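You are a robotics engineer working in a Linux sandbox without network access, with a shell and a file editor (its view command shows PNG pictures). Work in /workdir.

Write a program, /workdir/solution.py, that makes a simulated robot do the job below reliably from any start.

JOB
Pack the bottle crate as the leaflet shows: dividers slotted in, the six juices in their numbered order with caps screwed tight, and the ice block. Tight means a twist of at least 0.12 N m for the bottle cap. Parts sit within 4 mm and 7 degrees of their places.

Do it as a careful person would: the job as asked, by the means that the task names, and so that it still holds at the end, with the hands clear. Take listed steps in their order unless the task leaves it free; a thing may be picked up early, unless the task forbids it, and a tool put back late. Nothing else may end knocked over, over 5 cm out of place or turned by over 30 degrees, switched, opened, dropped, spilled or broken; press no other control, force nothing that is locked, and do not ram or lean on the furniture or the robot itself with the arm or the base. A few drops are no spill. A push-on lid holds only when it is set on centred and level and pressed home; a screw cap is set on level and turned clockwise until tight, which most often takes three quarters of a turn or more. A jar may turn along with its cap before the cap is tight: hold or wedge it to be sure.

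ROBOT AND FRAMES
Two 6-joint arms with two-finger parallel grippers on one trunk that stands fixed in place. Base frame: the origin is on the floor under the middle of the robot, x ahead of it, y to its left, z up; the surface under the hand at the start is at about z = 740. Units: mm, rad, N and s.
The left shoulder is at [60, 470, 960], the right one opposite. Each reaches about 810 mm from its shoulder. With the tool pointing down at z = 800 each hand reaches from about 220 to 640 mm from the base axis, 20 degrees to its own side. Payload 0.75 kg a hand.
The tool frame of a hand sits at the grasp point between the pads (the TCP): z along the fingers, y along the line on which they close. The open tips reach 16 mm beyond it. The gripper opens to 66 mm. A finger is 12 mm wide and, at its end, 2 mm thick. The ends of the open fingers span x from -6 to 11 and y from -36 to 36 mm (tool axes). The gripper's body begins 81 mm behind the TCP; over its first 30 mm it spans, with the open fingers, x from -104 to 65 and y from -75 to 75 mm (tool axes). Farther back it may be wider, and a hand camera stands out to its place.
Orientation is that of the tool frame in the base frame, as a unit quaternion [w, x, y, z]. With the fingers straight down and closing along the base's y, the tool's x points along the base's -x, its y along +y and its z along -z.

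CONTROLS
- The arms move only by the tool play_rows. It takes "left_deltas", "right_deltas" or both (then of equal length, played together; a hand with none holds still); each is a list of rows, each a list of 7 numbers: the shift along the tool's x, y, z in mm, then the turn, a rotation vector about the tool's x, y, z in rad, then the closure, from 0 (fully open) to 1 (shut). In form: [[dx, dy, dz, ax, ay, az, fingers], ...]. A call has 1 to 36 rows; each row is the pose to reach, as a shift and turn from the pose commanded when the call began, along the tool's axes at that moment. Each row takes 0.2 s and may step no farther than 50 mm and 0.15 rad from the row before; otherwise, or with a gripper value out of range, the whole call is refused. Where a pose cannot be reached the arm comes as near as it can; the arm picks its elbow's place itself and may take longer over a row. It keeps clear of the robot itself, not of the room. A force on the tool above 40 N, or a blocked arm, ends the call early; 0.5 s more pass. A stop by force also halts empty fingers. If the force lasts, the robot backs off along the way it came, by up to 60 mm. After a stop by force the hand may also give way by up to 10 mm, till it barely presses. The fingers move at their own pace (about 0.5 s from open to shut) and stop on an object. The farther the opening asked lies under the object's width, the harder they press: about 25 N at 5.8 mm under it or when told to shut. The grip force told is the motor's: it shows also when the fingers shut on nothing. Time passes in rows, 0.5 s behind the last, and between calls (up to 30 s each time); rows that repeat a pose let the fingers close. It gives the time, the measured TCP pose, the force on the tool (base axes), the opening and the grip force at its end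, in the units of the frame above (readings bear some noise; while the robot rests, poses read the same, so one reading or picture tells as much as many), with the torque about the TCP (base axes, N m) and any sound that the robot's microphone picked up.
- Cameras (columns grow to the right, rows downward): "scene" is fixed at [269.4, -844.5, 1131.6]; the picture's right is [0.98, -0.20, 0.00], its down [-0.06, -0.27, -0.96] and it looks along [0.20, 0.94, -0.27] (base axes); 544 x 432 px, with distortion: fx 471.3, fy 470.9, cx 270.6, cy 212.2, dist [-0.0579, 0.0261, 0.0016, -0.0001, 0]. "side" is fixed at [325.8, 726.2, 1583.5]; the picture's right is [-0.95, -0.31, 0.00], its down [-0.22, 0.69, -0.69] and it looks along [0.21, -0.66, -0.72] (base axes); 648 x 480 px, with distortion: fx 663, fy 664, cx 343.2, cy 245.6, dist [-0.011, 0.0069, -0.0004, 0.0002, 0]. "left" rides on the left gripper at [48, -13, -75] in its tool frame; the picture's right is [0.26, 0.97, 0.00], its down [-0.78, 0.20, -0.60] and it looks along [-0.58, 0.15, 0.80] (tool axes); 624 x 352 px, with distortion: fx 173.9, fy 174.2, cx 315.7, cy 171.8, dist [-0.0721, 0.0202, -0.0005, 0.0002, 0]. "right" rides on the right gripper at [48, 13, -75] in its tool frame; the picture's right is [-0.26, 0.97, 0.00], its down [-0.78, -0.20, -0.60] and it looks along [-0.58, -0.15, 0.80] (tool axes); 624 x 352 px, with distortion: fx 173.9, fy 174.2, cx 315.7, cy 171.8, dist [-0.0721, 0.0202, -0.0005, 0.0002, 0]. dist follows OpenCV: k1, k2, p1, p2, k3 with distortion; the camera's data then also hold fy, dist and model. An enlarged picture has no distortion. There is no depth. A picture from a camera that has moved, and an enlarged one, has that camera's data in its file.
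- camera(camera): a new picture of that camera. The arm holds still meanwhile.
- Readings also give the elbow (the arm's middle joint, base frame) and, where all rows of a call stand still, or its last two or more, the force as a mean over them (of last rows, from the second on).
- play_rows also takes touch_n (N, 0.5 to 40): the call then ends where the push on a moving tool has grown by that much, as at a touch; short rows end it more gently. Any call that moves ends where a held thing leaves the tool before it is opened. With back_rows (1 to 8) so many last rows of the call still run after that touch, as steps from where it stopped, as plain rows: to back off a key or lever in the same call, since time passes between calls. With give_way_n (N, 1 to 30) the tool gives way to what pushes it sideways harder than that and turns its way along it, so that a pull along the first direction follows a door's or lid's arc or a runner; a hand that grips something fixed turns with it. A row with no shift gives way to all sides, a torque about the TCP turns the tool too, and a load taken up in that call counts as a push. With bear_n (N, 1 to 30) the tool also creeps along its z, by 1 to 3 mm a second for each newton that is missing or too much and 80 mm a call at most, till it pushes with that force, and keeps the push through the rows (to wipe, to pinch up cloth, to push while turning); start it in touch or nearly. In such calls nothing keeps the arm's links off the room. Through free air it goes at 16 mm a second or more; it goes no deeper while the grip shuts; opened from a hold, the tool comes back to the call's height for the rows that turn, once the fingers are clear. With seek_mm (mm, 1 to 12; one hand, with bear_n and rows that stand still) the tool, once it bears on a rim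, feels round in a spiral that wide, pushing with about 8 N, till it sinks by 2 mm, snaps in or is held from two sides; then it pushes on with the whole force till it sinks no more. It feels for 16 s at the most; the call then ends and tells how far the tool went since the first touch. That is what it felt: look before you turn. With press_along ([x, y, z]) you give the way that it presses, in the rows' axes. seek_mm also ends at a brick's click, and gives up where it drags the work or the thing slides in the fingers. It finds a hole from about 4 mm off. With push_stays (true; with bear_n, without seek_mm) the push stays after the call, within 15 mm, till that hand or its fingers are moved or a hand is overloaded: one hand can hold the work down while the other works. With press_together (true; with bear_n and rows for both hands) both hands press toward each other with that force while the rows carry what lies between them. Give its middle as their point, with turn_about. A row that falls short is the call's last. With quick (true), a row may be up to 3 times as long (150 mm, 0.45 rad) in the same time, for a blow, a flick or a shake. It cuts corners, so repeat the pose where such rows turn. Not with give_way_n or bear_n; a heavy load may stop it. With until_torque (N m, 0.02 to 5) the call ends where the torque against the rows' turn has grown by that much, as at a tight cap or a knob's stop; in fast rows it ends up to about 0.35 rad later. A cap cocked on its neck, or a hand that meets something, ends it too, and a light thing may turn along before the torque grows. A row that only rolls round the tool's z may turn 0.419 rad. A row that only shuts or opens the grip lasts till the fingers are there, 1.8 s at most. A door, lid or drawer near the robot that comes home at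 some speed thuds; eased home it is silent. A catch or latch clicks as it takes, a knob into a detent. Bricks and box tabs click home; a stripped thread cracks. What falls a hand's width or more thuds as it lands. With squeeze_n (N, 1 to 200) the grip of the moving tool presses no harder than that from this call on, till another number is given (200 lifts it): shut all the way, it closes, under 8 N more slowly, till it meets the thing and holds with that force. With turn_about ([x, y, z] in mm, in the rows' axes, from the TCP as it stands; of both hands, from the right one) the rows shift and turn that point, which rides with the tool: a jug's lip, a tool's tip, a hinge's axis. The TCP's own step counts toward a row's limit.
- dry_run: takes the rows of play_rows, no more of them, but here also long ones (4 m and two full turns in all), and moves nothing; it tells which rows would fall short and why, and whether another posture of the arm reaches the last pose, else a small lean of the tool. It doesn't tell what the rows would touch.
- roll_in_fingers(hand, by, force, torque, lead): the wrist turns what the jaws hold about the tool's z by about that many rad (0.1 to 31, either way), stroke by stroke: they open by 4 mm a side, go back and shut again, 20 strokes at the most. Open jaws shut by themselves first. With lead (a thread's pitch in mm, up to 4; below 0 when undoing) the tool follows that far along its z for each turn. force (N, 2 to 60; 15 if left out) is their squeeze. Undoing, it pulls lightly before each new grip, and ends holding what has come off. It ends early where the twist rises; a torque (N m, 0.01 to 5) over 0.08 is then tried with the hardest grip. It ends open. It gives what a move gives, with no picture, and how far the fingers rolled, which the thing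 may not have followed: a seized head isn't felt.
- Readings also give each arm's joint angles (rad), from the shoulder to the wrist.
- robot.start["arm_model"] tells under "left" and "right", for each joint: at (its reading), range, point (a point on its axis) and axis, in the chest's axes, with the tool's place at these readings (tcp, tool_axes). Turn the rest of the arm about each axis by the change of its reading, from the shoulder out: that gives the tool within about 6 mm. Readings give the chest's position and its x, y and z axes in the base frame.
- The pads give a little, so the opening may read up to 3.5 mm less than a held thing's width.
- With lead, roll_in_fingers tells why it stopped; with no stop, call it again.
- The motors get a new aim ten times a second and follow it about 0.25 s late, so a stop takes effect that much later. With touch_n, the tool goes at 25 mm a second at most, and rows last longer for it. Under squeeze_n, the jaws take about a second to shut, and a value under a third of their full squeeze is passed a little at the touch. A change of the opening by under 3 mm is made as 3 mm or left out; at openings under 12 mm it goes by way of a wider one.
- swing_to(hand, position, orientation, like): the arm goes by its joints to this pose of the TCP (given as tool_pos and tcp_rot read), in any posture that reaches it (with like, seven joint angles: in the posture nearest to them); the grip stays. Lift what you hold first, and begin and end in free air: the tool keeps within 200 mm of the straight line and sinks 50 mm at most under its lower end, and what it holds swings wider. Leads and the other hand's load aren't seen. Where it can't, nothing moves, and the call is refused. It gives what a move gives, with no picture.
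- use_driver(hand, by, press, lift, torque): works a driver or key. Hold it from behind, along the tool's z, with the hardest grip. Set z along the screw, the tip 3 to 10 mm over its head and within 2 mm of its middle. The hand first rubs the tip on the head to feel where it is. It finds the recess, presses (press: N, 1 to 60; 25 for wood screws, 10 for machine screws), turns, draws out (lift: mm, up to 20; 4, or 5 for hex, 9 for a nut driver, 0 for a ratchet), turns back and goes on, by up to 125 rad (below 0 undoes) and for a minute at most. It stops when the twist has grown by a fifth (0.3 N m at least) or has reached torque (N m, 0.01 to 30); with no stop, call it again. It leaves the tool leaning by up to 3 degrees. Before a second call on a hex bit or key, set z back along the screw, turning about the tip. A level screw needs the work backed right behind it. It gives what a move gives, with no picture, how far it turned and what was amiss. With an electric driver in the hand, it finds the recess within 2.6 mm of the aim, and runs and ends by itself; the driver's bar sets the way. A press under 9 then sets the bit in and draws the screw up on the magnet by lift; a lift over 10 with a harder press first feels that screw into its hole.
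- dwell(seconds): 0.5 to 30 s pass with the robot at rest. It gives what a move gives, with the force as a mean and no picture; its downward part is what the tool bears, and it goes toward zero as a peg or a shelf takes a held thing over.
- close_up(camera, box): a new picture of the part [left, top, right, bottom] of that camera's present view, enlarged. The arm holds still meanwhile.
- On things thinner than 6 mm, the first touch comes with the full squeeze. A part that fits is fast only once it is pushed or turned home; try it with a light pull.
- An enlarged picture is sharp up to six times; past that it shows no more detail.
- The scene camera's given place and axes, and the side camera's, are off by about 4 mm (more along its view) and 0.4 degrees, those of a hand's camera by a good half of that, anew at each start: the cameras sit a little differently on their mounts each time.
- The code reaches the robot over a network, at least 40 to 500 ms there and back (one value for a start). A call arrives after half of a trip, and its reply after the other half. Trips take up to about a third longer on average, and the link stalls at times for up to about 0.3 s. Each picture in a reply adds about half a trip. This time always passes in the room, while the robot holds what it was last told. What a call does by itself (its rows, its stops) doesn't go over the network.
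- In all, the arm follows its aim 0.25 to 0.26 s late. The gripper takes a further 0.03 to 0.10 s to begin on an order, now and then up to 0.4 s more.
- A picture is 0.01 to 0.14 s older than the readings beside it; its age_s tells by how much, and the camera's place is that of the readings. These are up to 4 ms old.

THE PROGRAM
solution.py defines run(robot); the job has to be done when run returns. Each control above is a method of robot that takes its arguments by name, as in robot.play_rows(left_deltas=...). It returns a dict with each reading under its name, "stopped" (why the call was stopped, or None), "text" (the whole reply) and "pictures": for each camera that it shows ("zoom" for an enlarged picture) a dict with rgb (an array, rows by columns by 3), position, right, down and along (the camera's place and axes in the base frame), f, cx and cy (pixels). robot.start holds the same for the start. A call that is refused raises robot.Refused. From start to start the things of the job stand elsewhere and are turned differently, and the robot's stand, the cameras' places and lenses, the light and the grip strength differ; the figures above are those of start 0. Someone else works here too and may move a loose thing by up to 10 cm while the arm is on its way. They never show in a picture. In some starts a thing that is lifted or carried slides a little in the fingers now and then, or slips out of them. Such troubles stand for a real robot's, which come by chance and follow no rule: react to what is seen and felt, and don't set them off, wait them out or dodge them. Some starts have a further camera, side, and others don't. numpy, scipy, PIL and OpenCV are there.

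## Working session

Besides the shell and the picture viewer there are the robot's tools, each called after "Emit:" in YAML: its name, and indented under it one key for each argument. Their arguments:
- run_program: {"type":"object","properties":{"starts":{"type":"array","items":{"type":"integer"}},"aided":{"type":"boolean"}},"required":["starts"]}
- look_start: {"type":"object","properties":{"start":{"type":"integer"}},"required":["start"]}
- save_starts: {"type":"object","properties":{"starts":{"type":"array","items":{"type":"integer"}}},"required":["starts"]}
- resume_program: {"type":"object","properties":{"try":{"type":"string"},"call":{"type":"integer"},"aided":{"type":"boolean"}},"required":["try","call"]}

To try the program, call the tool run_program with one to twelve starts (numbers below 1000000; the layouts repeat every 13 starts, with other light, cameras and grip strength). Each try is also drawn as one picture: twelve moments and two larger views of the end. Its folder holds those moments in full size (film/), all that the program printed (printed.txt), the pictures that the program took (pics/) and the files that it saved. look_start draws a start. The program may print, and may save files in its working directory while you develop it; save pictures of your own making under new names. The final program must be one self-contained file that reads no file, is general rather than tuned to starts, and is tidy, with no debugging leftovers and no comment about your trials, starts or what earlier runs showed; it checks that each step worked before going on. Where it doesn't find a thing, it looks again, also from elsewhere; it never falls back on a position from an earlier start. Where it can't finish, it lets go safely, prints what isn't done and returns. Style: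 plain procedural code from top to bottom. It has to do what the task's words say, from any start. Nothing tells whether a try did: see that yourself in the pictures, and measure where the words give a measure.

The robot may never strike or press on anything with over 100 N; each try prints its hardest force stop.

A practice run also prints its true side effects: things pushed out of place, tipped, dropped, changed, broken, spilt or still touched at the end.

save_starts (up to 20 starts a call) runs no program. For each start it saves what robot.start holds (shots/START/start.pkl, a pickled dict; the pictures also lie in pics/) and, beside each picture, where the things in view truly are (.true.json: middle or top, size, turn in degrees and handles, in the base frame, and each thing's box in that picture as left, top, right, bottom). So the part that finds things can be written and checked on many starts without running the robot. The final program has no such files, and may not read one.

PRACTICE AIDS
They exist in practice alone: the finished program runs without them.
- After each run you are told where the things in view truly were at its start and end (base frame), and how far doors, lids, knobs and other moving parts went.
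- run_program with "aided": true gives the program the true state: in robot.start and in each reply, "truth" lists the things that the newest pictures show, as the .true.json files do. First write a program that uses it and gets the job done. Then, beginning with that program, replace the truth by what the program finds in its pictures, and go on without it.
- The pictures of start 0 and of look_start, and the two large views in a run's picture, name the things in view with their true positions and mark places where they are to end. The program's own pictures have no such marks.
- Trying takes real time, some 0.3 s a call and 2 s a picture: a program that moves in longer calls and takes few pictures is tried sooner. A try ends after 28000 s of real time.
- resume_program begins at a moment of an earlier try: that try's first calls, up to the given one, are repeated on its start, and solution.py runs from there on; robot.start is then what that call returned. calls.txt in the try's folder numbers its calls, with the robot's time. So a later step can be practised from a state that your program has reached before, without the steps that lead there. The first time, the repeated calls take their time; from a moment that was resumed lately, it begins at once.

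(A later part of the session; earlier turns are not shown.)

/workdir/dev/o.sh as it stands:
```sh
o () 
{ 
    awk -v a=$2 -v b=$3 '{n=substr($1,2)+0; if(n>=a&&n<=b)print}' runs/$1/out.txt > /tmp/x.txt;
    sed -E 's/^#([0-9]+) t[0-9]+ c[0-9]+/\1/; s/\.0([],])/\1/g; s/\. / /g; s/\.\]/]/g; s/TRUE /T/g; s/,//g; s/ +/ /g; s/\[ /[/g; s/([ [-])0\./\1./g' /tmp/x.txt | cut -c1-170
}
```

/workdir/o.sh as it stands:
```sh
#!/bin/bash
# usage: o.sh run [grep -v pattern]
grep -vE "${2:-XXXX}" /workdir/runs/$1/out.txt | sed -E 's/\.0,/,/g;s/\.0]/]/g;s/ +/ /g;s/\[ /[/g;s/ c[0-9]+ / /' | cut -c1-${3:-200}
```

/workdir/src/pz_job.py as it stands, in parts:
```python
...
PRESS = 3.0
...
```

Emit:
run_program:
  starts: [24,25,27,29]
  aided: true

```text
start 24: the program ran to its end; ended at 1271 s after 626 calls; force stops 7, the hardest at 43 N; side effects: day cross1 is still touched; picture: runs/041_start24/film.png
truly, at the start (base frame, mm): bottle crate middle [492.0, -92.0, 773.0], turned 91.0 degrees; long divider middle [645.0, -322.0, 775.0], turned -98.0 degrees; short divider middle [574.0, -312.0, 775.0], turned -98.0 degrees; short divider middle [610.0, -317.0, 775.0], turned -98.0 degrees; ice block middle [631.0, -48.0, 784.0], turned -159.0 degrees; juice bottle middle [618.0, 152.0, 804.0], turned 116.0 degrees; juice bottle middle [375.0, 93.0, 804.0], turned 159.0 degrees; juice bottle middle [653.0, 34.0, 804.0], turned -97.0 degrees; juice bottle middle [681.0, 238.0, 804.0], turned -85.0 degrees; juice bottle middle [458.0, 97.0, 804.0], turned -168.0 degrees; juice bottle middle [515.0, 253.0, 804.0], turned 42.0 degrees; bottle cap middle [343.0, -288.0, 748.0], turned -57.0 degrees; bottle cap middle [649.0, -113.0, 748.0], turned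 165.0 degrees; bottle cap middle [491.0, -248.0, 748.0], turned 64.0 degrees; bottle cap middle [388.0, -398.0, 748.0], turned -172.0 degrees; bottle cap middle [499.0, -336.0, 748.0], turned -137.0 degrees
truly, at the end (base frame, mm): bottle crate middle [329.0, 41.0, 773.0], turned 71.0 degrees; long divider middle [323.0, 26.0, 775.0], turned -109.0 degrees; short divider middle [576.0, -312.0, 775.0], turned -98.0 degrees; short divider middle [482.0, -359.0, 797.0], turned -146.0 degrees; ice block middle [631.0, -48.0, 784.0], turned -159.0 degrees; juice bottle middle [618.0, 152.0, 804.0], turned 116.0 degrees; juice bottle middle [398.0, 155.0, 804.0], turned 161.0 degrees; juice bottle middle [653.0, 34.0, 804.0], turned -97.0 degrees; juice bottle middle [681.0, 238.0, 804.0], turned -85.0 degrees; juice bottle middle [458.0, 97.0, 804.0], turned -168.0 degrees; juice bottle middle [515.0, 253.0, 804.0], turned 42.0 degrees; bottle cap middle [343.0, -288.0, 748.0], turned -57.0 degrees; bottle cap middle [649.0, -113.0, 748.0], turned 165.0 degrees; bottle cap middle [491.0, -248.0, 748.0], turned 64.0 degrees; bottle cap middle [388.0, -398.0, 748.0], turned -172.0 degrees; bottle cap middle [499.0, -336.0, 748.0], turned -137.0 degrees
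Setback: the short b was not seen in the fingers.
Setback: the short b was not seen in the fingers.
Setback: the short b was not seen in the fingers.
Setback: the short b was not seen in the fingers.
Setback: the short b was not seen in the fingers.
Setback: the short b was held up: stopped in row 7 (right hand): the force on the tool passed its limit at 42 N (the readings are from after the stop); the commanded pose is now the measured one.
Setback: the crate is not where it was last seen.
Setback: the crate is not where it was last seen.
Setback: the crate is not where it was last seen.
Setback: the short b was held up: stopped in row 9 (right hand): the force on the tool passed its limit at 40 N (the readings are from after the stop); the commanded pose is now the measured one.
Setback: the right arm was held up on its way: stopped in row 13 (right hand): the force on the tool passed its limit at 41 N (the readings are from after the stop); the commanded pose is now the measured one.
Setback: the right arm was held up on its way: stopped in row 14 (right hand): the force on the tool passed its limit at 41 N (the readings are from after the stop); the commanded pose is now the measured one.
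The right hand stays where it is: the right arm was held up on its way: stopped in row 21 (right hand): the force on the tool passed its limit at 40 N (the readings are from after the stop); the commanded pose is now the measured one.
Not done: the short b is not in the crate; the short a is not in the crate; the bottle 1 is not in the crate; the bottle 2 is not in the crate; the bottle 3 is not in the crate; the bottle 4 is not in the crate; the bottle 5 is not in the crate; the bottle 6 is not in the crate; the ice is not in the crate; the bottle 1 has no tight cap; the bottle 2 has no tight cap; the bottle 3 has no tight cap; the bottle 4 has no tight cap; the bottle 5 has no tight cap; the bottle 6 has no tight cap.

start 25: the program ran to its end; ended at 1479 s after 896 calls; force stops 0; side effects: none; picture: runs/041_start25/film.png
truly, at the start (base frame, mm): bottle crate middle [447.0, 55.0, 773.0], turned 17.0 degrees; long divider middle [612.0, -298.0, 775.0], turned -77.0 degrees; short divider middle [542.0, -315.0, 775.0], turned -77.0 degrees; short divider middle [577.0, -307.0, 775.0], turned -77.0 degrees; ice block middle [663.0, -64.0, 784.0], turned 8.0 degrees; juice bottle middle [532.0, 300.0, 804.0], turned -59.0 degrees; juice bottle middle [622.0, 112.0, 804.0], turned 95.0 degrees; juice bottle middle [328.0, 243.0, 804.0], turned 35.0 degrees; juice bottle middle [672.0, 204.0, 804.0], turned -15.0 degrees; juice bottle middle [588.0, 215.0, 804.0], turned -167.0 degrees; juice bottle middle [462.0, 205.0, 804.0], turned 135.0 degrees; bottle cap middle [599.0, -152.0, 748.0], turned 112.0 degrees; bottle cap middle [659.0, -133.0, 748.0], turned -46.0 degrees; bottle cap middle [473.0, -72.0, 748.0], turned -100.0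 degrees; bottle cap middle [487.0, -184.0, 748.0], turned 123.0 degrees; bottle cap middle [364.0, -304.0, 748.0], turned -128.0 degrees
truly, at the end (base frame, mm): bottle crate middle [341.0, -29.0, 773.0], turned 62.0 degrees; long divider middle [334.0, -43.0, 775.0], turned -118.0 degrees; short divider middle [347.0, -19.0, 775.0], turned -28.0 degrees; short divider middle [321.0, -68.0, 775.0], turned -28.0 degrees; ice block middle [382.0, 47.0, 790.0], turned 152.0 degrees; juice bottle middle [334.0, -105.0, 810.0], turned -27.0 degrees; juice bottle middle [358.0, -57.0, 810.0], turned 60.0 degrees; juice bottle middle [385.0, -7.0, 810.0], turned 63.0 degrees; juice bottle middle [283.0, -78.0, 810.0], turned -28.0 degrees; juice bottle middle [309.0, -31.0, 810.0], turned 151.0 degrees; juice bottle middle [337.0, 21.0, 810.0], turned 151.0 degrees; bottle cap middle [309.0, -31.0, 869.0], turned -163.0 degrees; bottle cap middle [337.0, 21.0, 869.0], turned 85.0 degrees; bottle cap middle [283.0, -78.0, 869.0], turned -24.0 degrees; bottle cap middle [385.0, -7.0, 869.0], turned -162.0 degrees; bottle cap middle [358.0, -57.0, 869.0], turned -43.0 degrees
The crate is packed.

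start 27: the program ran to its end; ended at 1471 s after 895 calls; force stops 0; side effects: none; picture: runs/041_start27/film.png
truly, at the start (base frame, mm): bottle crate middle [387.0, -65.0, 773.0], turned 174.0 degrees; long divider middle [654.0, -290.0, 775.0], turned -99.0 degrees; short divider middle [583.0, -279.0, 775.0], turned -99.0 degrees; short divider middle [618.0, -284.0, 775.0], turned -99.0 degrees; ice block middle [581.0, -64.0, 784.0], turned -1.0 degrees; juice bottle middle [609.0, 224.0, 804.0], turned 17.0 degrees; juice bottle middle [645.0, -149.0, 804.0], turned 95.0 degrees; juice bottle middle [418.0, 128.0, 804.0], turned -145.0 degrees; juice bottle middle [639.0, 42.0, 804.0], turned 119.0 degrees; juice bottle middle [592.0, 143.0, 804.0], turned 53.0 degrees; juice bottle middle [331.0, 217.0, 804.0], turned -93.0 degrees; bottle cap middle [522.0, -212.0, 748.0], turned -10.0 degrees; bottle cap middle [458.0, -228.0, 748.0], turned -30.0 degrees; bottle cap middle [516.0, -295.0, 748.0], turned -20.0 degrees; bottle cap middle [539.0, 21.0, 748.0], turned -82.0 degrees; bottle cap middle [277.0, -227.0, 748.0], turned 27.0 degrees
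truly, at the end (base frame, mm): bottle crate middle [349.0, -60.0, 773.0], turned 172.0 degrees; long divider middle [365.0, -62.0, 775.0], turned 172.0 degrees; short divider middle [337.0, -59.0, 775.0], turned -98.0 degrees; short divider middle [393.0, -67.0, 775.0], turned -98.0 degrees; ice block middle [264.0, -48.0, 790.0], turned 81.0 degrees; juice bottle middle [425.0, -42.0, 810.0], turned -9.0 degrees; juice bottle middle [369.0, -35.0, 810.0], turned 81.0 degrees; juice bottle middle [314.0, -28.0, 810.0], turned 172.0 degrees; juice bottle middle [415.0, -97.0, 810.0], turned 82.0 degrees; juice bottle middle [361.0, -89.0, 810.0], turned -10.0 degrees; juice bottle middle [305.0, -81.0, 810.0], turned -99.0 degrees; bottle cap middle [305.0, -81.0, 869.0], turned 75.0 degrees; bottle cap middle [415.0, -97.0, 869.0], turned 51.0 degrees; bottle cap middle [361.0, -89.0, 869.0], turned 62.0 degrees; bottle cap middle [314.0, -28.0, 869.0], turned 7.0 degrees; bottle cap middle [425.0, -42.0, 869.0], turned 82.0 degrees
Setback: the fingers met something at the cap 2.
The crate is packed.

start 29: the program ran to its end; ended at 843 s after 480 calls; force stops 0; side effects: none; picture: runs/041_start29/film.png
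truly, at the start (base frame, mm): bottle crate middle [539.0, -22.0, 773.0], turned -89.0 degrees; long divider middle [663.0, -258.0, 775.0], turned -99.0 degrees; short divider middle [592.0, -247.0, 775.0], turned -99.0 degrees; short divider middle [628.0, -253.0, 775.0], turned -99.0 degrees; ice block middle [644.0, -52.0, 784.0], turned -93.0 degrees; juice bottle middle [680.0, 184.0, 804.0], turned -82.0 degrees; juice bottle middle [376.0, 173.0, 804.0], turned 26.0 degrees; juice bottle middle [583.0, 214.0, 804.0], turned 118.0 degrees; juice bottle middle [472.0, 156.0, 804.0], turned -16.0 degrees; juice bottle middle [400.0, 64.0, 804.0], turned 75.0 degrees; juice bottle middle [385.0, 281.0, 804.0], turned 16.0 degrees; bottle cap middle [273.0, -57.0, 748.0], turned -177.0 degrees; bottle cap middle [410.0, -287.0, 748.0], turned -170.0 degrees; bottle cap middle [370.0, -225.0, 748.0], turned -93.0 degrees; bottle cap middle [320.0, 21.0, 748.0], turned 106.0 degrees; bottle cap middle [431.0, -54.0, 748.0], turned -41.0 degrees
truly, at the end (base frame, mm): bottle crate middle [368.0, -42.0, 773.0], turned -92.0 degrees; long divider middle [543.0, -283.0, 769.0], turned -99.0 degrees; short divider middle [592.0, -247.0, 775.0], turned -99.0 degrees; short divider middle [628.0, -253.0, 775.0], turned -99.0 degrees; ice block middle [644.0, -52.0, 784.0], turned -93.0 degrees; juice bottle middle [680.0, 184.0, 804.0], turned -82.0 degrees; juice bottle middle [376.0, 173.0, 804.0], turned 26.0 degrees; juice bottle middle [583.0, 214.0, 804.0], turned 118.0 degrees; juice bottle middle [472.0, 156.0, 804.0], turned -16.0 degrees; juice bottle middle [274.0, 139.0, 804.0], turned 74.0 degrees; juice bottle middle [385.0, 281.0, 804.0], turned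 16.0 degrees; bottle cap middle [256.0, -121.0, 748.0], turned 5.0 degrees; bottle cap middle [410.0, -287.0, 748.0], turned -170.0 degrees; bottle cap middle [370.0, -225.0, 748.0], turned -93.0 degrees; bottle cap middle [258.0, -201.0, 748.0], turned -159.0 degrees; bottle cap middle [296.0, 236.0, 748.0], turned 47.0 degrees
Setback: the cap 3 is not where it was last seen.
Setback: the long does not go in.
Setback: there is no spot for the cap 6.
Setback: there is no spot for the cap 5.
Setback: there is no spot for the cap 5.
Setback: there is no spot for the cap 5.
Setback: there is no spot for the cap 5.
Setback: there is no spot for the cap 5.
Setback: there is no spot for the cap 5.
Setback: there is no spot for the cap 5.
Setback: there is no spot for the cap 5.
Setback: there is no spot for the cap 5.
Not done: the long is not in the crate; the short b is not in the crate; the short a is not in the crate; the bottle 1 is not in the crate; the bottle 2 is not in the crate; the bottle 3 is not in the crate; the bottle 4 is not in the crate; the bottle 5 is not in the crate; the bottle 6 is not in the crate; the ice is not in the crate; the bottle 1 has no tight cap; the bottle 2 has no tight cap; the bottle 3 has no tight cap; the bottle 4 has no tight cap; the bottle 5 has no tight cap; the bottle 6 has no tight cap.
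```

```bash
cd /workdir; cat > ev.sh <<'E'
#!/bin/bash
for d in /workdir/runs/$1_*; do echo == $d; grep -E "SETBACK|CAUGHT|RETIGHTEN|PRESS|STOPPED|SOUND|EXC|END|drawn" $d/out.txt | sed -E 's/\(the readings are from after the stop\); the commanded pose is now the measured one//' | cut -c1-230 | head -${2:-25}; done
E
chmod +x ev.sh; ./ev.sh 041; cut -c1-330 mock_a.txt
```

```text
== /workdir/runs/041_start24
#128 t276 c55 CAUGHT
#139 t293 c64 CAUGHT
#161 t332 c75 CAUGHT
#177 t356 c84 CAUGHT
#192 t384 c93 CAUGHT
#210 t414 c103 CAUGHT
#232 t455 c113 CAUGHT
#244 t471 c117 SETBACK Trouble('the short b was not seen in the fingers') ['pack2313', 'put_in_crate2107', 'enter2050', 'line_up2010', 'check_held2004']
#274 t536 c135 SETBACK Trouble('the short b was not seen in the fingers') ['pack2313', 'put_in_crate2107', 'enter2050', 'line_up2010', 'check_held2004']
#306 t604 c154 SETBACK Trouble('the short b was not seen in the fingers') ['pack2313', 'put_in_crate2107', 'enter2050', 'line_up2010', 'check_held2004']
#353 t689 c175 CAUGHT
#360 t699 c178 SETBACK Trouble('the short b was not seen in the fingers') ['pack2313', 'put_in_crate2107', 'enter2050', 'line_up2010', 'check_held2004']
#395 t770 c197 SETBACK Trouble('the short b was not seen in the fingers') ['pack2313', 'put_in_crate2107', 'enter2050', 'line_up2010', 'check_held2004']
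#435 t843 c214 STOPPED play_rows stopped in row 7 (right hand): the force on the tool passed its limit at 42 N 
#435 t846 c214 SETBACK Trouble('the short b was held up: stopped in row 7 (right hand): the force on the tool passed its limit at 42 N ') ['pack2313', 'put_in_crate2107', 'enter2051', 'ease_in2032', 'lower2025', 'carry1695']
#464 t909 c230 SETBACK Trouble('the crate is not where it was last seen') ['pack2313', 'put_in_crate2107', 'enter2050', 'line_up2010', 'check_held2001', 'measure_held1435', 'look_into_crate1392']
#495 t974 c244 SETBACK Trouble('the crate is not where it was last seen') ['pack2313', 'put_in_crate2107', 'enter2050', 'line_up2010', 'check_held2001', 'measure_held1435', 'look_into_crate1392']
#529 t1052 c259 SETBACK Trouble('the crate is not where it was last seen') ['pack2313', 'put_in_crate2107', 'enter2050', 'line_up2010', 'check_held2001', 'measure_held1435', 'look_into_crate1392']
#568 t1146 c277 STOPPED play_rows stopped in row 1 (right hand): the force on the tool passed its limit at 43 N 
#573 t1153 c279 STOPPED play_rows stopped in row 1 (right hand): the force on the tool passed its limit at 40 N 
#584 t1169 c282 STOPPED play_rows stopped in row 9 (right hand): the force on the tool passed its limit at 40 N 
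#584 t1172 c282 SETBACK Trouble('the short b was held up: stopped in row 9 (right hand): the force on the tool passed its limit at 40 N ') ['pack2313', 'put_in_crate2107', 'enter2051', 'ease_in2032', 'lower2025', 'carry1695']
#603 t1202 c295 STOPPED play_rows stopped in row 13 (right hand): the force on the tool passed its limit at 41 N 
#603 t1218 c295 SETBACK Trouble('the right arm was held up on its way: stopped in row 13 (right hand): the force on the tool passed its limit at 41 N ') ['pack2313', 'put_in_crate2103', 'travel927']
#622 t1246 c306 STOPPED play_rows stopped in row 14 (right hand): the force on the tool passed its limit at 41 N 
== /workdir/runs/041_start25
#232 t426 c79 drawn [ 0.8  0.7 14.4] [9.6, -5.8, -3.6]
#317 t552 c109 drawn [ 1.8 -0.4 12.7] [11.4, -4.5, -3.4]
#758 t1230 c228 RETIGHTEN False 115.04
#855 t1391 c246 drawn [ 0.6 -0.7 13.7] [9.5, 6.9, -5.5]
#896 t1479 c257 END
== /workdir/runs/041_start27
#325 t545 c116 drawn [-1.5 -1.1 13.6] [9.8, -5.6, -4.7]
#681 t1099 c218 SETBACK Trouble('the fingers met something at the cap 2') ['cap_next_bottle2343', 'set_cap_on2233', 'pick1678', 'approach1661']
#834 t1375 c256 drawn [-0.8 -1.4 12.2] [9.1, 10.4, -4.3]
#895 t1471 c273 END
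== /workdir/runs/041_start29
#67 t148 c40 SETBACK Trouble('the cap 3 is not where it was last seen') ['bring_crate_near1942', 'clear_and_slide1925', 'with_room1761', 'set_aside1814', 'pick1681', 'take_hold1673']
#175 t333 c77 CAUGHT
#195 t352 c85 CAUGHT
#219 t376 c94 CAUGHT
#233 t392 c99 CAUGHT
#244 t401 c103 CAUGHT
#266 t425 c110 CAUGHT
#287 t443 c118 CAUGHT
#298 t455 c123 CAUGHT
#299 t458 c123 SETBACK Trouble('the long does not go in') ['pack2313', 'put_in_crate2107', 'enter2055']
#317 t484 c143 SETBACK Trouble('there is no spot for the cap 6') ['free_the_shut_in1822', 'set_aside1813']
#334 t523 c162 SETBACK Trouble('there is no spot for the cap 5') ['free_the_shut_in1822', 'set_aside1813']
#351 t562 c177 SETBACK Trouble('there is no spot for the cap 5') ['free_the_shut_in1822', 'set_aside1813']
#368 t597 c192 SETBACK Trouble('there is no spot for the cap 5') ['free_the_shut_in1822', 'set_aside1813']
#385 t632 c207 SETBACK Trouble('there is no spot for the cap 5') ['free_the_shut_in1822', 'set_aside1813']
#402 t666 c225 SETBACK Trouble('there is no spot for the cap 5') ['free_the_shut_in1822', 'set_aside1813']
#419 t704 c239 SETBACK Trouble('there is no spot for the cap 5') ['free_the_shut_in1822', 'set_aside1813']
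#436 t737 c254 SETBACK Trouble('there is no spot for the cap 5') ['free_the_shut_in1822', 'set_aside1813']
#453 t772 c272 SETBACK Trouble('there is no spot for the cap 5') ['free_the_shut_in1822', 'set_aside1813']
#470 t810 c288 SETBACK Trouble('there is no spot for the cap 5') ['free_the_shut_in1822', 'set_aside1813']
#480 t843 c289 END
0 ok cpu 57 sim 836 crate (340,-40,-81) rack 9/-4 23 c2L0 c3L0 crateL0 saR24 longR12 sbR12 saR12 b1L0 b2L35 b3L24 b4L12 b5L12 b6L35 c6R0 c3L0 c1R0 c5R0 c2L0 c4R24 c4R0 iceR45 iceR0 rackR12 {'unwatched bottle 2': 3, 'unwatched bottle 5': 2, 'unwatched bottle 6': 1}
1 ok cpu 35 sim 803 crate (320,0,114) rack 0/0 19 crateR0 longR12 sbR0 saR0 b1L24 b2R35 b3L0 b4L45 b5L24 b6L0 c5R0 c2R0 c6L0 c3R0 c1R0 c4L24 c4L0 iceR35 iceL0 {}
2 ok cpu 43 sim 820 crate (360,-40,-35) rack 9/0 23 b1L0 c5R0 crateR0 saR0 longR0 sbR0 saR0 b1L12 b2L24 b3L35 b4L35 b5L12 b6L45 c5R0 c2R0 c6R0 c3R0 c1R0 c4R12 c4R0 iceR54 iceR0 rackR0 {'unwatched long': 1}
3 ok cpu 48 sim 825 crate (300,-40,-89) rack 0/0 22 b5L0 c1R0 c4L0 c5R0 crateR0 longR24 sbR12 saR0 b1L35 b2L0 b3L24 b4L0 b5L12 b6L24 c1R0 c4L0 c6R0 c2R0 c3R0 c5R0 iceR54 iceR0 {'unwatched cap 3': 1}
4 ok cpu 41 sim 825 crate (320,-20,-113) rack 9/-4 22 c3R0 crateL12 saR24 longR12 sbR0 saR0 b1L12 b2L0 b3L12 b4L12 b5L24 b6L24 c2R0 c4L0 c5L0 c3R0 c6R35 c6R0 c1L35 c1L0 iceR0 rackR0 {'unwatched short b': 2, 'unwatched short a': 2}
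5 ok cpu 62 sim 839 crate (320,-60,-92) rack 38/-24 22 b5L0 c3R12 crateL0 c4R24 saR12 longR12 sbR12 saR0 b1L35 b2L12 b3L24 b4L12 b5L24 b6L35 c4R0 c5R0 c6R0 c3L0 c2R0 c1R0 iceR45 iceR0 {'unwatched short b': 2, 'unwatched short a': 1}
6 ok cpu 58 sim 806 crate (300,-20,-82) rack 0/0 22 b2L0 c1R0 c2R0 crateR0 longR24 sbR0 saR0 b1L0 b2L0 b3L12 b4L0 b5L12 b6L24 c2R0 c3R0 c1R0 c5R0 c6R0 c4L35 c4L0 iceR12 iceR0 {}
7 ok cpu 73 sim 911 crate (300,0,-90) rack 9/-1 25 b3L0 c1R12 c4L0 c5R12 crateL0 saR18 longR12 sbR0 saR0 b1L0 b2L0 b3L12 b4L0 b5L35 b6L12 c5R0 c4L0 c2R0 c1R0 c6R0 c3R35 c3L0 iceL45 iceR0 rackR0 {'unwatched short b': 2, 'unwatched short a': 1}
8 ok cpu 65 sim 827 crate (320,-20,-95) rack 0/0 21 b3L0 c6R0 crateL12 longR0 sbR0 saR0 b1L0 b2L0 b3L12 b4L12 b5L12 b6L24 c1R0 c3R0 c2R0 c6R0 c4L45 c4L0 c5R35 c5L0 iceR0 {'unwatched short b': 1, 'unwatched cap 6': 2}
9 ok cpu 74 sim 902 crate (340,-20,-69) rack 20/-4 25 c3L0 c5L0 crateL0 c2R0 saR25 longR12 sbR12 saR12 b1L0 b2L12 b3L24 b4L0 b5L12 b6L24 c2R0 c3L0 c4R0 c5L0 c1L0 c6R12 c6R0 iceL35 iceR24 iceR0 rackR12 {'unwatched short b': 1, 'unwatched bottle 4': 1}
10 ok cpu 54 sim 872 crate (360,-40,118) rack 0/0 24 b2L0 b3R24 c3R0 c5R12 crateL0 longR12 sbR0 saR0 b1L35 b2L24 b3R12 b4L35 b5L24 b6L24 c5R0 c3R0 c1L0 c4L0 c6R24 c6R0 c2R35 c2R0 iceL45 iceL0 {}
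11 ok cpu 54 sim 763 crate (300,-60,91) rack 0/0 20 c6R0 crateR0 longR12 sbR0 saR0 b1L35 b2L24 b3L54 b4L35 b5L24 b6L0 c6R0 c4R0 c1R0 c5R0 c3R0 c2R35 c2R0 iceR35 iceL0 {'unwatched bottle 5': 1, 'unwatched cap 5': 1, 'unwatched cap 2': 3}
12 ok cpu 45 sim 776 crate (340,-40,62) rack 0/0 20 crateL0 longR0 sbR0 saR0 b1L35 b2L35 b3L24 b4L35 b5L12 b6L0 c5R0 c6R0 c4R0 c3R0 c1R12 c1R0 c2R35 c2R0 iceR45 iceL0 {'unwatched bottle 5': 2}
13 ok cpu 53 sim 840 crate (300,-40,-86) rack 23/-13 24 c2R0 c3L0 crateL0 saR24 longR12 sbR12 saR12 b1L0 b2L45 b3L24 b4L12 b5L12 b6L24 c3L0 c2R0 c5R0 c1R0 c6R12 c6R0 c4R24 c4R0 iceL24 iceR0 rackR12 {'unwatched short b': 2, 'unwatched short a': 2}
14 ok cpu 44 sim 812 crate (340,-20,133) rack 39/-7 20 crateL0 longR24 sbR12 saR0 b1L35 b2R45 b3L0 b4L35 b5L24 b6L0 c5R0 c3R0 c2R0 c1R0 iceL35 c4L45 c4L0 c6R24 c6R0 iceL0 {}
15 ok cpu 69 sim 808 crate (300,-60,-97) rack 48/-3 23 b1L0 c4R0 c5R0 crateL0 saR0 longR0 sbR0 saR0 b1L0 b2L12 b3L24 b4L45 b5L24 b6L35 c2R0 c4R0 c6R0 c5R0 c3R0 c1R0 iceR54 iceR0 rackR0 {'unwatched short b': 1, 'unwatched short a': 1}
16 ok cpu 71 sim 819 crate (320,-40,-79) rack 42/2 22 b5L0 c1R0 c4L0 c5R0 crateR0 longR12 sbR0 saR0 b1L35 b2L12 b3L24 b4L0 b5L12 b6L24 c1R0 c5R0 c4L0 c6R0 c3R0 c2R0 iceR35 iceR0 {}
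17 ok cpu 58 sim 834 crate (340,-20,123) rack 4/5 24 iceL54 c3R0 c6R0 crateR0 saR6 longR0 sbR0 saR0 b1L35 b2L12 b3L0 b4L35 b5L24 b6L0 c3R0 c2R0 c6R0 c4L0 c5L0 c1L24 c1R24 c1R0 iceL0 rackR0 {}
18 ok cpu 49 sim 844 crate (360,-60,-39) rack 46/-31 22 b5L0 c3R0 c6R0 crateL12 saR12 longR12 sbR0 saR0 b1L24 b2L24 b3R24 b4L0 b5L24 b6L35 c4R0 c3R0 c6R0 c5R0 c2R0 c1R0 iceR54 iceR0 {}
19 ok cpu 55 sim 822 crate (300,0,-89) rack 61/6 22 b2L0 c2R0 c6L0 crateR0 longR0 sbR0 saR0 b1L0 b2L0 b3L12 b4L0 b5L12 b6L24 c3R0 c6L0 c2R0 c5R0 c1R0 c4L35 c4L0 iceR35 iceR0 {'unwatched long': 2, 'unwatched bottle 4': 1}
20 FAIL the crate can't be brought within reach cpu 3 sim 0 crate (530,160,-90) rack 51/-3 0  {}
21 FAIL there is no spot for the cap 6 cpu 11 sim 48 crate (320,-40,-81) rack 47/7 3 b3L0 crateR0 c1R0 {}
22 ok cpu 62 sim 906 crate (340,-40,-93) rack 36/3 24 c3L0 c5L0 crateL0 c2R0 saR17 longR12 sbR0 saR0 b1L0 b2L12 b3L24 b4L12 b5L24 b6L35 c2R0 c1L0 c6R0 c3L0 c5L0 c4R0 iceL35 iceR24 iceR0 rackR12 {'unwatched short b': 2, 'unwatched bottle 4': 1}
23 FAIL there is no spot for the cap 2 cpu 28 sim 127 crate (320,0,112) rack 16/8 8 b1L0 b2L0 b3L12 c3R0 c4L0 c5R12 c6R24 crateL0 {}
24 ok cpu 44 sim 795 crate (300,-60,95) rack 18/-3 20 c6R0 crateR0 longR12 sbR0 saR0 b1L35 b2R24 b3L54 b4L35 b5L24 b6L0 c6R0 c1R0 c4R0 c3R0 c5R0 c2R35 c2R0 iceR45 iceL0 {}
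25 FAIL there is no spot for the ice cpu 8 sim 31 crate (340,-40,-16) rack 44/-10 2 c3R0 crateL0 {}
26 ok cpu 76 sim 866 crate (300,0,-81) rack 76/-13 24 c2R12 c3L0 c6R0 crateL0 saR0 longR12 sbR12 saR0 b1L0 b2L45 b3L12 b4L12 b5L0 b6L12 c3L0 c6R0 c2R0 c1R0 c5R0 c4R35 c4L0 iceL0 iceR24 iceR0 {'unwatched bottle 4': 2, 'unwatched bottle 5': 1, 'unwatched bottle 6': 2}
27 ok cpu 54 sim 825 crate (340,-60,169) rack 12/5 20 crateL0 longR35 sbR12 saR0 b1L24 b2R24 b3L12 iceR45 b4R54 b5L35 b6L24 c5R0 c2R0 c3R0 c1R0 c6R12 c6R0 c4L24 c4L0 iceR0 {"HIT carry right 0.9 ['crate']": 1}
28 FAIL there is no spot for the ice cpu 13 sim 48 crate (380,-60,-39) rack 12/7 3 b1L12 c5R0 crateR0 {}
29 ok cpu 57 sim 841 crate (300,-40,-96) rack 48/-22 23 b5L12 c1R0 c4L0 c5R0 crateR0 saR12 longR12 sbR12 saR0 b1L45 b2L0 b3L24 b4L0 b5L12 b6L24 c1R0 c2R0 c4L0 c3R0 c6R0 c5R0 iceR45 iceR0 {'unwatched short b': 2, 'unwatched short a': 2, 'unwatched ice': 1}
30 ok cpu 54 sim 841 crate (320,-20,-104) rack 15/-4 23 c3R0 c5L0 c6R0 crateL24 saR12 longR0 sbR0 saR0 b1L0 b2L0 b3L12 b4L12 b5L35 b6L24 c3R0 c4L0 c5L0 c2R0 c6R0 c1L35 c1L0 iceR0 rackR0 {'unwatched bottle 6': 2}
31 FAIL there is no spot for the ice cpu 22 sim 55 crate (320,-40,-66) rack 15/3 3 b5L0 c3L0 crateL0 {}
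32 ok cpu 60 sim 861 crate (300,-40,-86) rack 46/-9 23 b2L0 c1R0 c2L0 c6R0 crateL12 longR0 sbR0 saR0 b1L0 b2L12 b3R24 b4L0 b5L12 b6L24 c6R0 c2L0 c3R0 c5R0 c1R0 c4L45 c4L0 iceR45 iceR0 {'unwatched cap 5': 1}
33 ok cpu 61 sim 941 crate (300,0,-87) rack 14/3 27 b3L0 b6L0 c1R24 c4L0 c5R0 c6R0 crateL0 saR24 longR12 sbR0 saR0 b1L0 b2L0 b3L12 b4L0 b5L35 b6L12 c5R0 c4L0 c2R0 c6R0 c1R0 c3R35 c3L0 iceL35 iceR0 rackR0 {'unwatched short b': 2, 'unwatched bottle 4': 1, 'unwatched bottle 5': 2}
34 FAIL there is no spot for the cap 4 cpu 9 sim 28 crate (360,-40,-85) rack 18/-8 2 b3L0 crateL0 {}
35 ok cpu 47 sim 884 crate (320,-20,-93) rack 29/-11 23 c2R0 c3L0 c5L0 crateL0 saR35 longR12 sbR12 saR0 b1L0 b2L0 b3L24 b4L0 b5L12 b6L24 c2R0 c5L0 c1L0 c6R0 c3L0 c4R0 iceL35 iceR0 rackR12 {'unwatched short b': 2}
36 FAIL there is no spot for the cap 2 cpu 33 sim 126 crate (360,-20,115) rack 37/-10 7 b2L0 b3R24 c1L0 c3R0 c4R35 c5R12 crateL0 {}
37 FAIL there is no spot for the cap 6 cpu 43 sim 31 crate (340,-40,67) rack 18/6 2 b2L0 crateR0 {}
38 FAIL there is no spot for the ice cpu 2 sim 13 crate (340,-40,54) rack 11/-0 1 crateR0 {}
```

```bash
cd /workdir && . dev/o.sh; o 041_start29 150 299 | grep -v "line up" | cut -c1-150
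```

```text
154 held long [.95] 2 in hand [-.7 .1 .1] [.5 .3 .7] T[366 -30 840] y-90.0 t0 err [-7.4 1 -.7] -.4
159 held long [.92] 2 in hand [.1 -.2 .1] [.1 -.2 .3] T[369 -26 845] y-89.0 t1 err [-6.9 .9 -.3] -.9
164 held long [.91] 2 in hand [-.1 .1 -.1] [0 .2 -.1] T[365 -26 844] y-89.0 t1 err [-6.6 .5 -1 ] -.2
169 held long [.93] 2 in hand [-.1 .1 .1] [-.1 -0 -.2] T[368 -29 843] y-89.0 t0 err [-7.4 1.2 -.7] -.4
173 lowered 53.00 [1.6 -1 3.3] [.5 -2.2 7]
175 held long [.94] 2 in hand [.7 .1 -.4] [-.5 -2.1 -.6] T[368 -29 827] y-88.0 t3 err [-6.6 1.4 .1] -.7
175 entered 8.55 [-.3 .2 5.4]
175 CAUGHT
178 held long [.92] 2 in hand [-.1 -.2 -0 ] [.5 -.7 .8] T[370 -26 848] y-89.0 t3 err [-7 .9 .3] -.5
183 held long [.85] 2 in hand [-0 .1 0 ] [.1 .2 -.1] T[368 -29 842] y-90.0 t0 err [-6.3 .8 0 ] -.2
188 held long [.89] 2 in hand [.1 -0 0 ] [.1 -.3 .2] T[368 -26 845] y-90.0 t1 err [-6.6 1 .2] -.4
192 held long [.92] 2 in hand [.1 .1 .2] [-.1 .1 -.2] T[367 -28 842] y-89.0 t0 err [-6.9 .8 -.1] -.8
193 lowered 53.00 [2.3 -.1 2.5] [-1.6 -3.2 7.9]
195 held long [.91] 2 in hand [.5 -.1 -.7] [-.8 -2.5 -.5] T[369 -27 827] y-89.0 t3 err [-7.7 .5 -.8] .1
195 entered 9.18 [-.5 .7 5.5]
195 CAUGHT
198 held long [.92] 2 in hand [.1 -.1 -0 ] [.7 -.8 .7] T[369 -26 849] y-89.0 t4 err [-6.2 .6 -.4] -.5
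203 held long [.92] 2 in hand [.1 .2 0 ] [.2 .1 -.1] T[364 -29 841] y-88.0 t1 err [-6.8 .6 0 ] -.9
208 held long [.9] 2 in hand [-.1 -.1 -.1] [-.1 0 -.1] T[369 -27 843] y-88.0 t0 err [-6.7 .4 .4] -1.1
213 held long [.93] 2 in hand [.1 -0 .1] [-0 0 .1] T[366 -28 843] y-89.0 t0 err [-6.7 1.2 -.8] -.2
217 lowered 53.00 [.5 -.8 2.6] [-1 -2.6 7.5]
219 held long [.93] 2 in hand [.5 -.1 -.2] [-.9 -2.2 -.4] T[367 -27 827] y-88.0 t3 err [-6.6 .7 -.5] -.3
219 entered 8.61 [-.5 -1.3 5 ]
219 CAUGHT
222 held long [.91] 2 in hand [.1 .1 -.2] [.9 -.8 .3] T[368 -26 847] y-88.0 t3 err [-6.3 1.2 .4] -.8
227 held long [.9] 2 in hand [-.2 0 0 ] [-0 .3 -.2] T[366 -29 841] y-91.0 t1 err [-6.3 1.3 .2] -.8
232 held long [.92] 2 in hand [.1 .2 .1] [.1 -.2 -.2] T[368 -27 844] y-91.0 t0 err [-6.8 .7 -.6] -.7
233 lowered 53.00 [-.4 3.8 7.4] [1.6 2.7 9.5]
233 CAUGHT
236 held long [.93] 2 in hand [-1.6 -.2 -.2] [-0 7.2 .3] T[368 -25 843] y-91.0 t6 err [-6.6 .6 -.4] -.9
241 held long [.9] 2 in hand [-.1 .1 0 ] [-.1 0 -.2] T[369 -28 843] y-90.0 t0 err [-7.2 1.1 .3] .0
242 lowered 53.00 [.1 -.6 3.3] [-.5 -1.7 7.3]
244 held long [.93] 2 in hand [.6 -0 -.1] [-.6 -2.3 -.4] T[369 -28 827] y-89.0 t3 err [-7.6 1.6 0 ] -.6
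244 entered 8.65 [-.2 -.8 5.3]
244 CAUGHT
247 held long [.91] 2 in hand [0 -.1 -.2] [.5 -.7 .5] T[370 -26 848] y-90.0 t3 err [-6.3 .6 .3] -.1
252 held long [.94] 2 in hand [.1 -0 .1] [.2 .2 .2] T[365 -27 843] y-90.0 t0 err [-6.6 1.1 -.5] -.9
257 held long [.89] 2 in hand [0 .1 .2] [-0 .1 -.2] T[366 -29 842] y-90.0 t0 err [-6.6 .8 -.5] -.2
262 held long [.91] 2 in hand [0 -.1 -.2] [.1 -.2 .2] T[364 -27 843] y-90.0 t1 err [-6.3 .5 -.4] -.5
266 lowered 53.00 [2.5 .3 4.5] [.7 -2.2 5.4]
266 CAUGHT
269 held long [.94] 2 in hand [.2 -0 -.6] [-.1 -1.6 -0 ] T[369 -26 849] y-90.0 t3 err [-6.7 1.4 .5] -.5
274 held long [.92] 2 in hand [0 0 .2] [-0 .1 .1] T[366 -26 844] y-90.0 t1 err [-6.4 .5 -.6] -.9
279 held long [.86] 2 in hand [0 0 0] [0 -0 -0] T[369 -28 844] y-91.0 t0 err [-6.7 .8 -.1] -.2
284 held long [.89] 2 in hand [-.1 -0 -.2] [-0 .1 0 ] T[367 -29 842] y-90.0 t0 err [-6.7 .9 .1] -1.2
285 lowered 53.00 [.5 -.2 2.9] [.8 -1.6 7]
287 held long [.92] 2 in hand [.5 .1 -.1] [-.4 -2.1 -.5] T[367 -28 827] y-89.0 t3 err [-7.6 1.2 -.4] -.8
287 entered 8.97 [-1.6 -.5 5.5]
287 CAUGHT
290 held long [.89] 2 in hand [.1 .1 -.1] [.6 -1 .2] T[367 -28 848] y-90.0 t4 err [-7 1 .6] -.2
295 held long [.89] 2 in hand [-.2 -.1 .1] [-.3 .3 .2] T[366 -27 841] y-91.0 t1 err [-7.2 .8 -.1] -.5
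296 lowered 53.00 [1.8 -.8 1.6] [0 -2.4 6.1]
298 held long [.94] 2 in hand [.7 .1 -.2] [-.3 -3 -.6] T[367 -27 826] y-90.0 t4 err [-7 1 -.1] -.6
298 entered 9.32 [.6 .5 4.7]
298 CAUGHT
299 SETBACK Trouble('the long does not go in') ['pack2313' 'put_in_crate2107' 'enter2055']
299 CHECKPOINT setback
```

```bash
cd /workdir && . dev/o.sh; o 041_start24 96 178 | cut -c1-150; o 041_start24 233 244
```

```text
96 held long [.92] 2 in hand [-.1 0 .4] [-0 .1 -.1] T[318 -58 822] y-104.0 t0 err [-1.1 .3 -.3] -1.0
96 entered -.15 [.2 .5 -.2]
97 lowered 40.75 [-.2 -.4 .7] [.8 1.3 2.4]
98 lowered 28.50 [.2 -.2 .7] [.6 1.9 1.8]
99 lowered 16.25 [.3 0 0 ] [-.2 .2 1.6]
100 lowered 4.00 [.6 .6 1.7] [.8 -.2 8.5]
105 seated long 2 [1.9 .1 .2] [-.4 -0 .4] .90 253 [.2 .6 .2] T[319 -57 775] y-104.0 t0 err [-2.7 -2.7 .5] -.8
105 CHECKPOINT long
105 plan short b right lean .00 cost .52 drop .00 <309.3 -84.9 746.2 y164.8 t0.3> [] draw [0 0 0]
107 refind short b right <608.5 -316.6 744.0 y-98.4 t0.2> .90 138 moved [-1.9 1.9 -2 ] T[610 -317 775] y-98.0 t0 err [-1.6 .4 -2 ] -.4
111 at grip short b [-1.7 -.2 -1.5] [0 -.4 -.1]
112 shut short b 2.70 33.30
115 held short b [.78] 1 in hand [1.3 -.4 -2.7] [-0 -.7 1.2] T[310 -83 845] y165.0 t0 err [-2.2 -.8 .9] -1.4
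115 line up [1.3 .9 3.5] [.1 1.3 -1.3]
119 held short b [.67] 1 in hand [-1.2 .5 .5] [-0 1.1 -1.9] T[312 -85 841] y166.0 t1 err [-1.1 .7 -.1] .7
119 line up [-.1 .7 -3.3] [.2 -1.4 1.9]
123 held short b [.85] 1 in hand [-0 -.8 2.9] [-.3 .8 1.2] T[311 -82 843] y164.0 t0 err [-1.7 -.9 -3.2] -.4
123 line up [1.7 -.1 -3.9] [-.1 -1 -1.3]
127 held short b [.83] 1 in hand [.7 -.3 -0 ] [0 -1.2 1 ] T[311 -82 846] y166.0 t1 err [-2.2 -1 -2.8] -1.4
127 line up [.9 .4 -.3] [0 1.1 -.3]
128 lowered 53.00 [-.5 1.7 4.8] [-2.2 -3.6 10.8]
128 CAUGHT
130 held short b [.98] 1 in hand [7.8 -.5 2.6] [0 -6.2 -.2] T[311 -80 852] y167.0 t1 err [-6.3 -.6 -3.3] -1.5
130 line up [2.2 -1.9 4.8] [-.7 6.3 .6]
133 held short b [.94] 1 in hand [-0 -.3 3.1] [-.1 0 -.8] T[316 -83 846] y167.0 t6 err [-6.9 .1 -5.6] -1.2
133 line up [.5 -.4 -3.3] [-.5 -.7 .9]
137 held short b [.95] 1 in hand [-.6 .2 -1.8] [.2 -.4 .5] T[315 -84 849] y165.0 t6 err [-6.7 -.3 -4 ] -.8
137 line up [.5 .1 1.2] [.1 .1 -.5]
138 lowered 53.00 [-2.9 2.6 3.7] [-.6 .4 7.6]
139 held short b [.97] 1 in hand [-1.7 1.6 -1.9] [.5 -.7 -3.3] T[312 -81 830] y166.0 t6 err [-2.8 1.7 -2 ] 2.1
139 entered 5.91 [1.3 -4.2 5.4]
139 CAUGHT
141 held short b [.97] 1 in hand [1 -1.1 -1.8] [-.6 -.1 3 ] T[313 -81 852] y166.0 t6 err [-4.5 -.3 -.2] -.7
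141 line up [1.2 -3.8 7 ] [-.4 .5 -.9]
145 held short b [.94] 1 in hand [1 -0 3.3] [.2 .8 .2] T[315 -85 845] y167.0 t6 err [-6.8 -.9 -3.4] -1.3
145 line up [1 1.4 -3.6] [.6 -.7 -.5]
149 held short b [.94] 1 in hand [-.2 -.9 -2.8] [-.4 -.5 2.2] T[314 -83 847] y168.0 t6 err [-6 -2.5 -.8] -3.8
149 line up [1 .7 2.1] [-.2 .3 -1.9]
153 held short b [.93] 1 in hand [.7 -.4 -2 ] [0 0 1.8] T[314 -83 844] y170.0 t6 err [-6.2 -3.2 2 ] -5.7
153 line up [.2 .5 1.3] [.1 0 -1.9]
157 lowered 53.00 [-.9 .4 .3] [-.2 .5 2.4]
158 held short b [.94] 1 in hand [-.4 -.8 -.3] [-.5 -.5 .8] T[314 -82 821] y172.0 t6 err [-6 -4 1.9] -6.6
158 entered 1.36 [.3 .1 .8]
159 lowered 40.75 [-1.4 1.5 4.4] [-4.7 -5.9 7.2]
160 lowered 28.50 [-1.4 1.9 4.9] [-2.5 -2.5 9.8]
161 lowered 16.25 [-1.3 4.3 14.5] [-4 -4.6 23.1]
161 CAUGHT
163 held short b [.95] 1 in hand [.9 .1 3.6] [-.2 .8 -.2] T[316 -77 852] y173.0 t3 err [-10.6 -2.8 -7.1] -6.0
163 line up [7.8 -1.7 -0 ] [-1.1 -.9 3.6]
167 held short b [.94] 1 in hand [-0 2.5 -2.4] [.9 .7 -4.6] T[323 -81 851] y169.0 t3 err [-9.6 .3 -5.2] -1.1
167 line up [7.7 -4.8 1.8] [.4 -.9 2.3]
171 held short b [.95] 1 in hand [-1.2 2.5 -1.2] [1.4 -.3 -3.2] T[329 -88 849] y167.0 t4 err [-7.4 3.5 -3.7] 1.9
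171 line up [8 -6 1.7] [1.3 0 .9]
175 held short b [.95] 1 in hand [1.2 .1 -1.7] [-.2 .8 -.7] T[337 -97 847] y166.0 t4 err [-8.7 4.2 -1.6] 2.6
175 line up [.8 -.2 1.2] [-.1 -.6 .7]
176 lowered 53.00 [-.6 1.2 1.6] [-.9 -.5 5.7]
177 held short b [.91] 1 in hand [.3 1.7 -3.3] [.9 .3 -1.6] T[337 -97 828] y165.0 t9 err [-8.8 6.3 -.7] 4.5
177 entered 5.15 [.5 -2.4 5.1]
177 CAUGHT
235 held short b [.41] 2 in hand [-.3 -3 -5.9] [.2 -2.5 7.1] T[330 -70 880] y177.0 t31 err [.8 -29.8 -22.3] -14.3
235 line up [-1.4 7 12.9] [1.7 3.2 -7.3]
240 held short b [.36] 2 in hand [1.8 -2.5 3 ] [2.7 2.1 -1.6] T[329 -67 867] y-177.0 t28 err [1.1 -31.7 -26.2] -10.6
243 held short b [.39] 2 in hand [2.8 -4.6 .4] [-5.7 -.3 -2.4] T[329 -67 874] y-177.0 t28 err [1.5 -29 -26.6] -12.4
244 SETBACK Trouble('the short b was not seen in the fingers') ['pack2313' 'put_in_crate2107' 'enter2050' 'line_up2010' 'check_held2004']
244 CHECKPOINT setback
```

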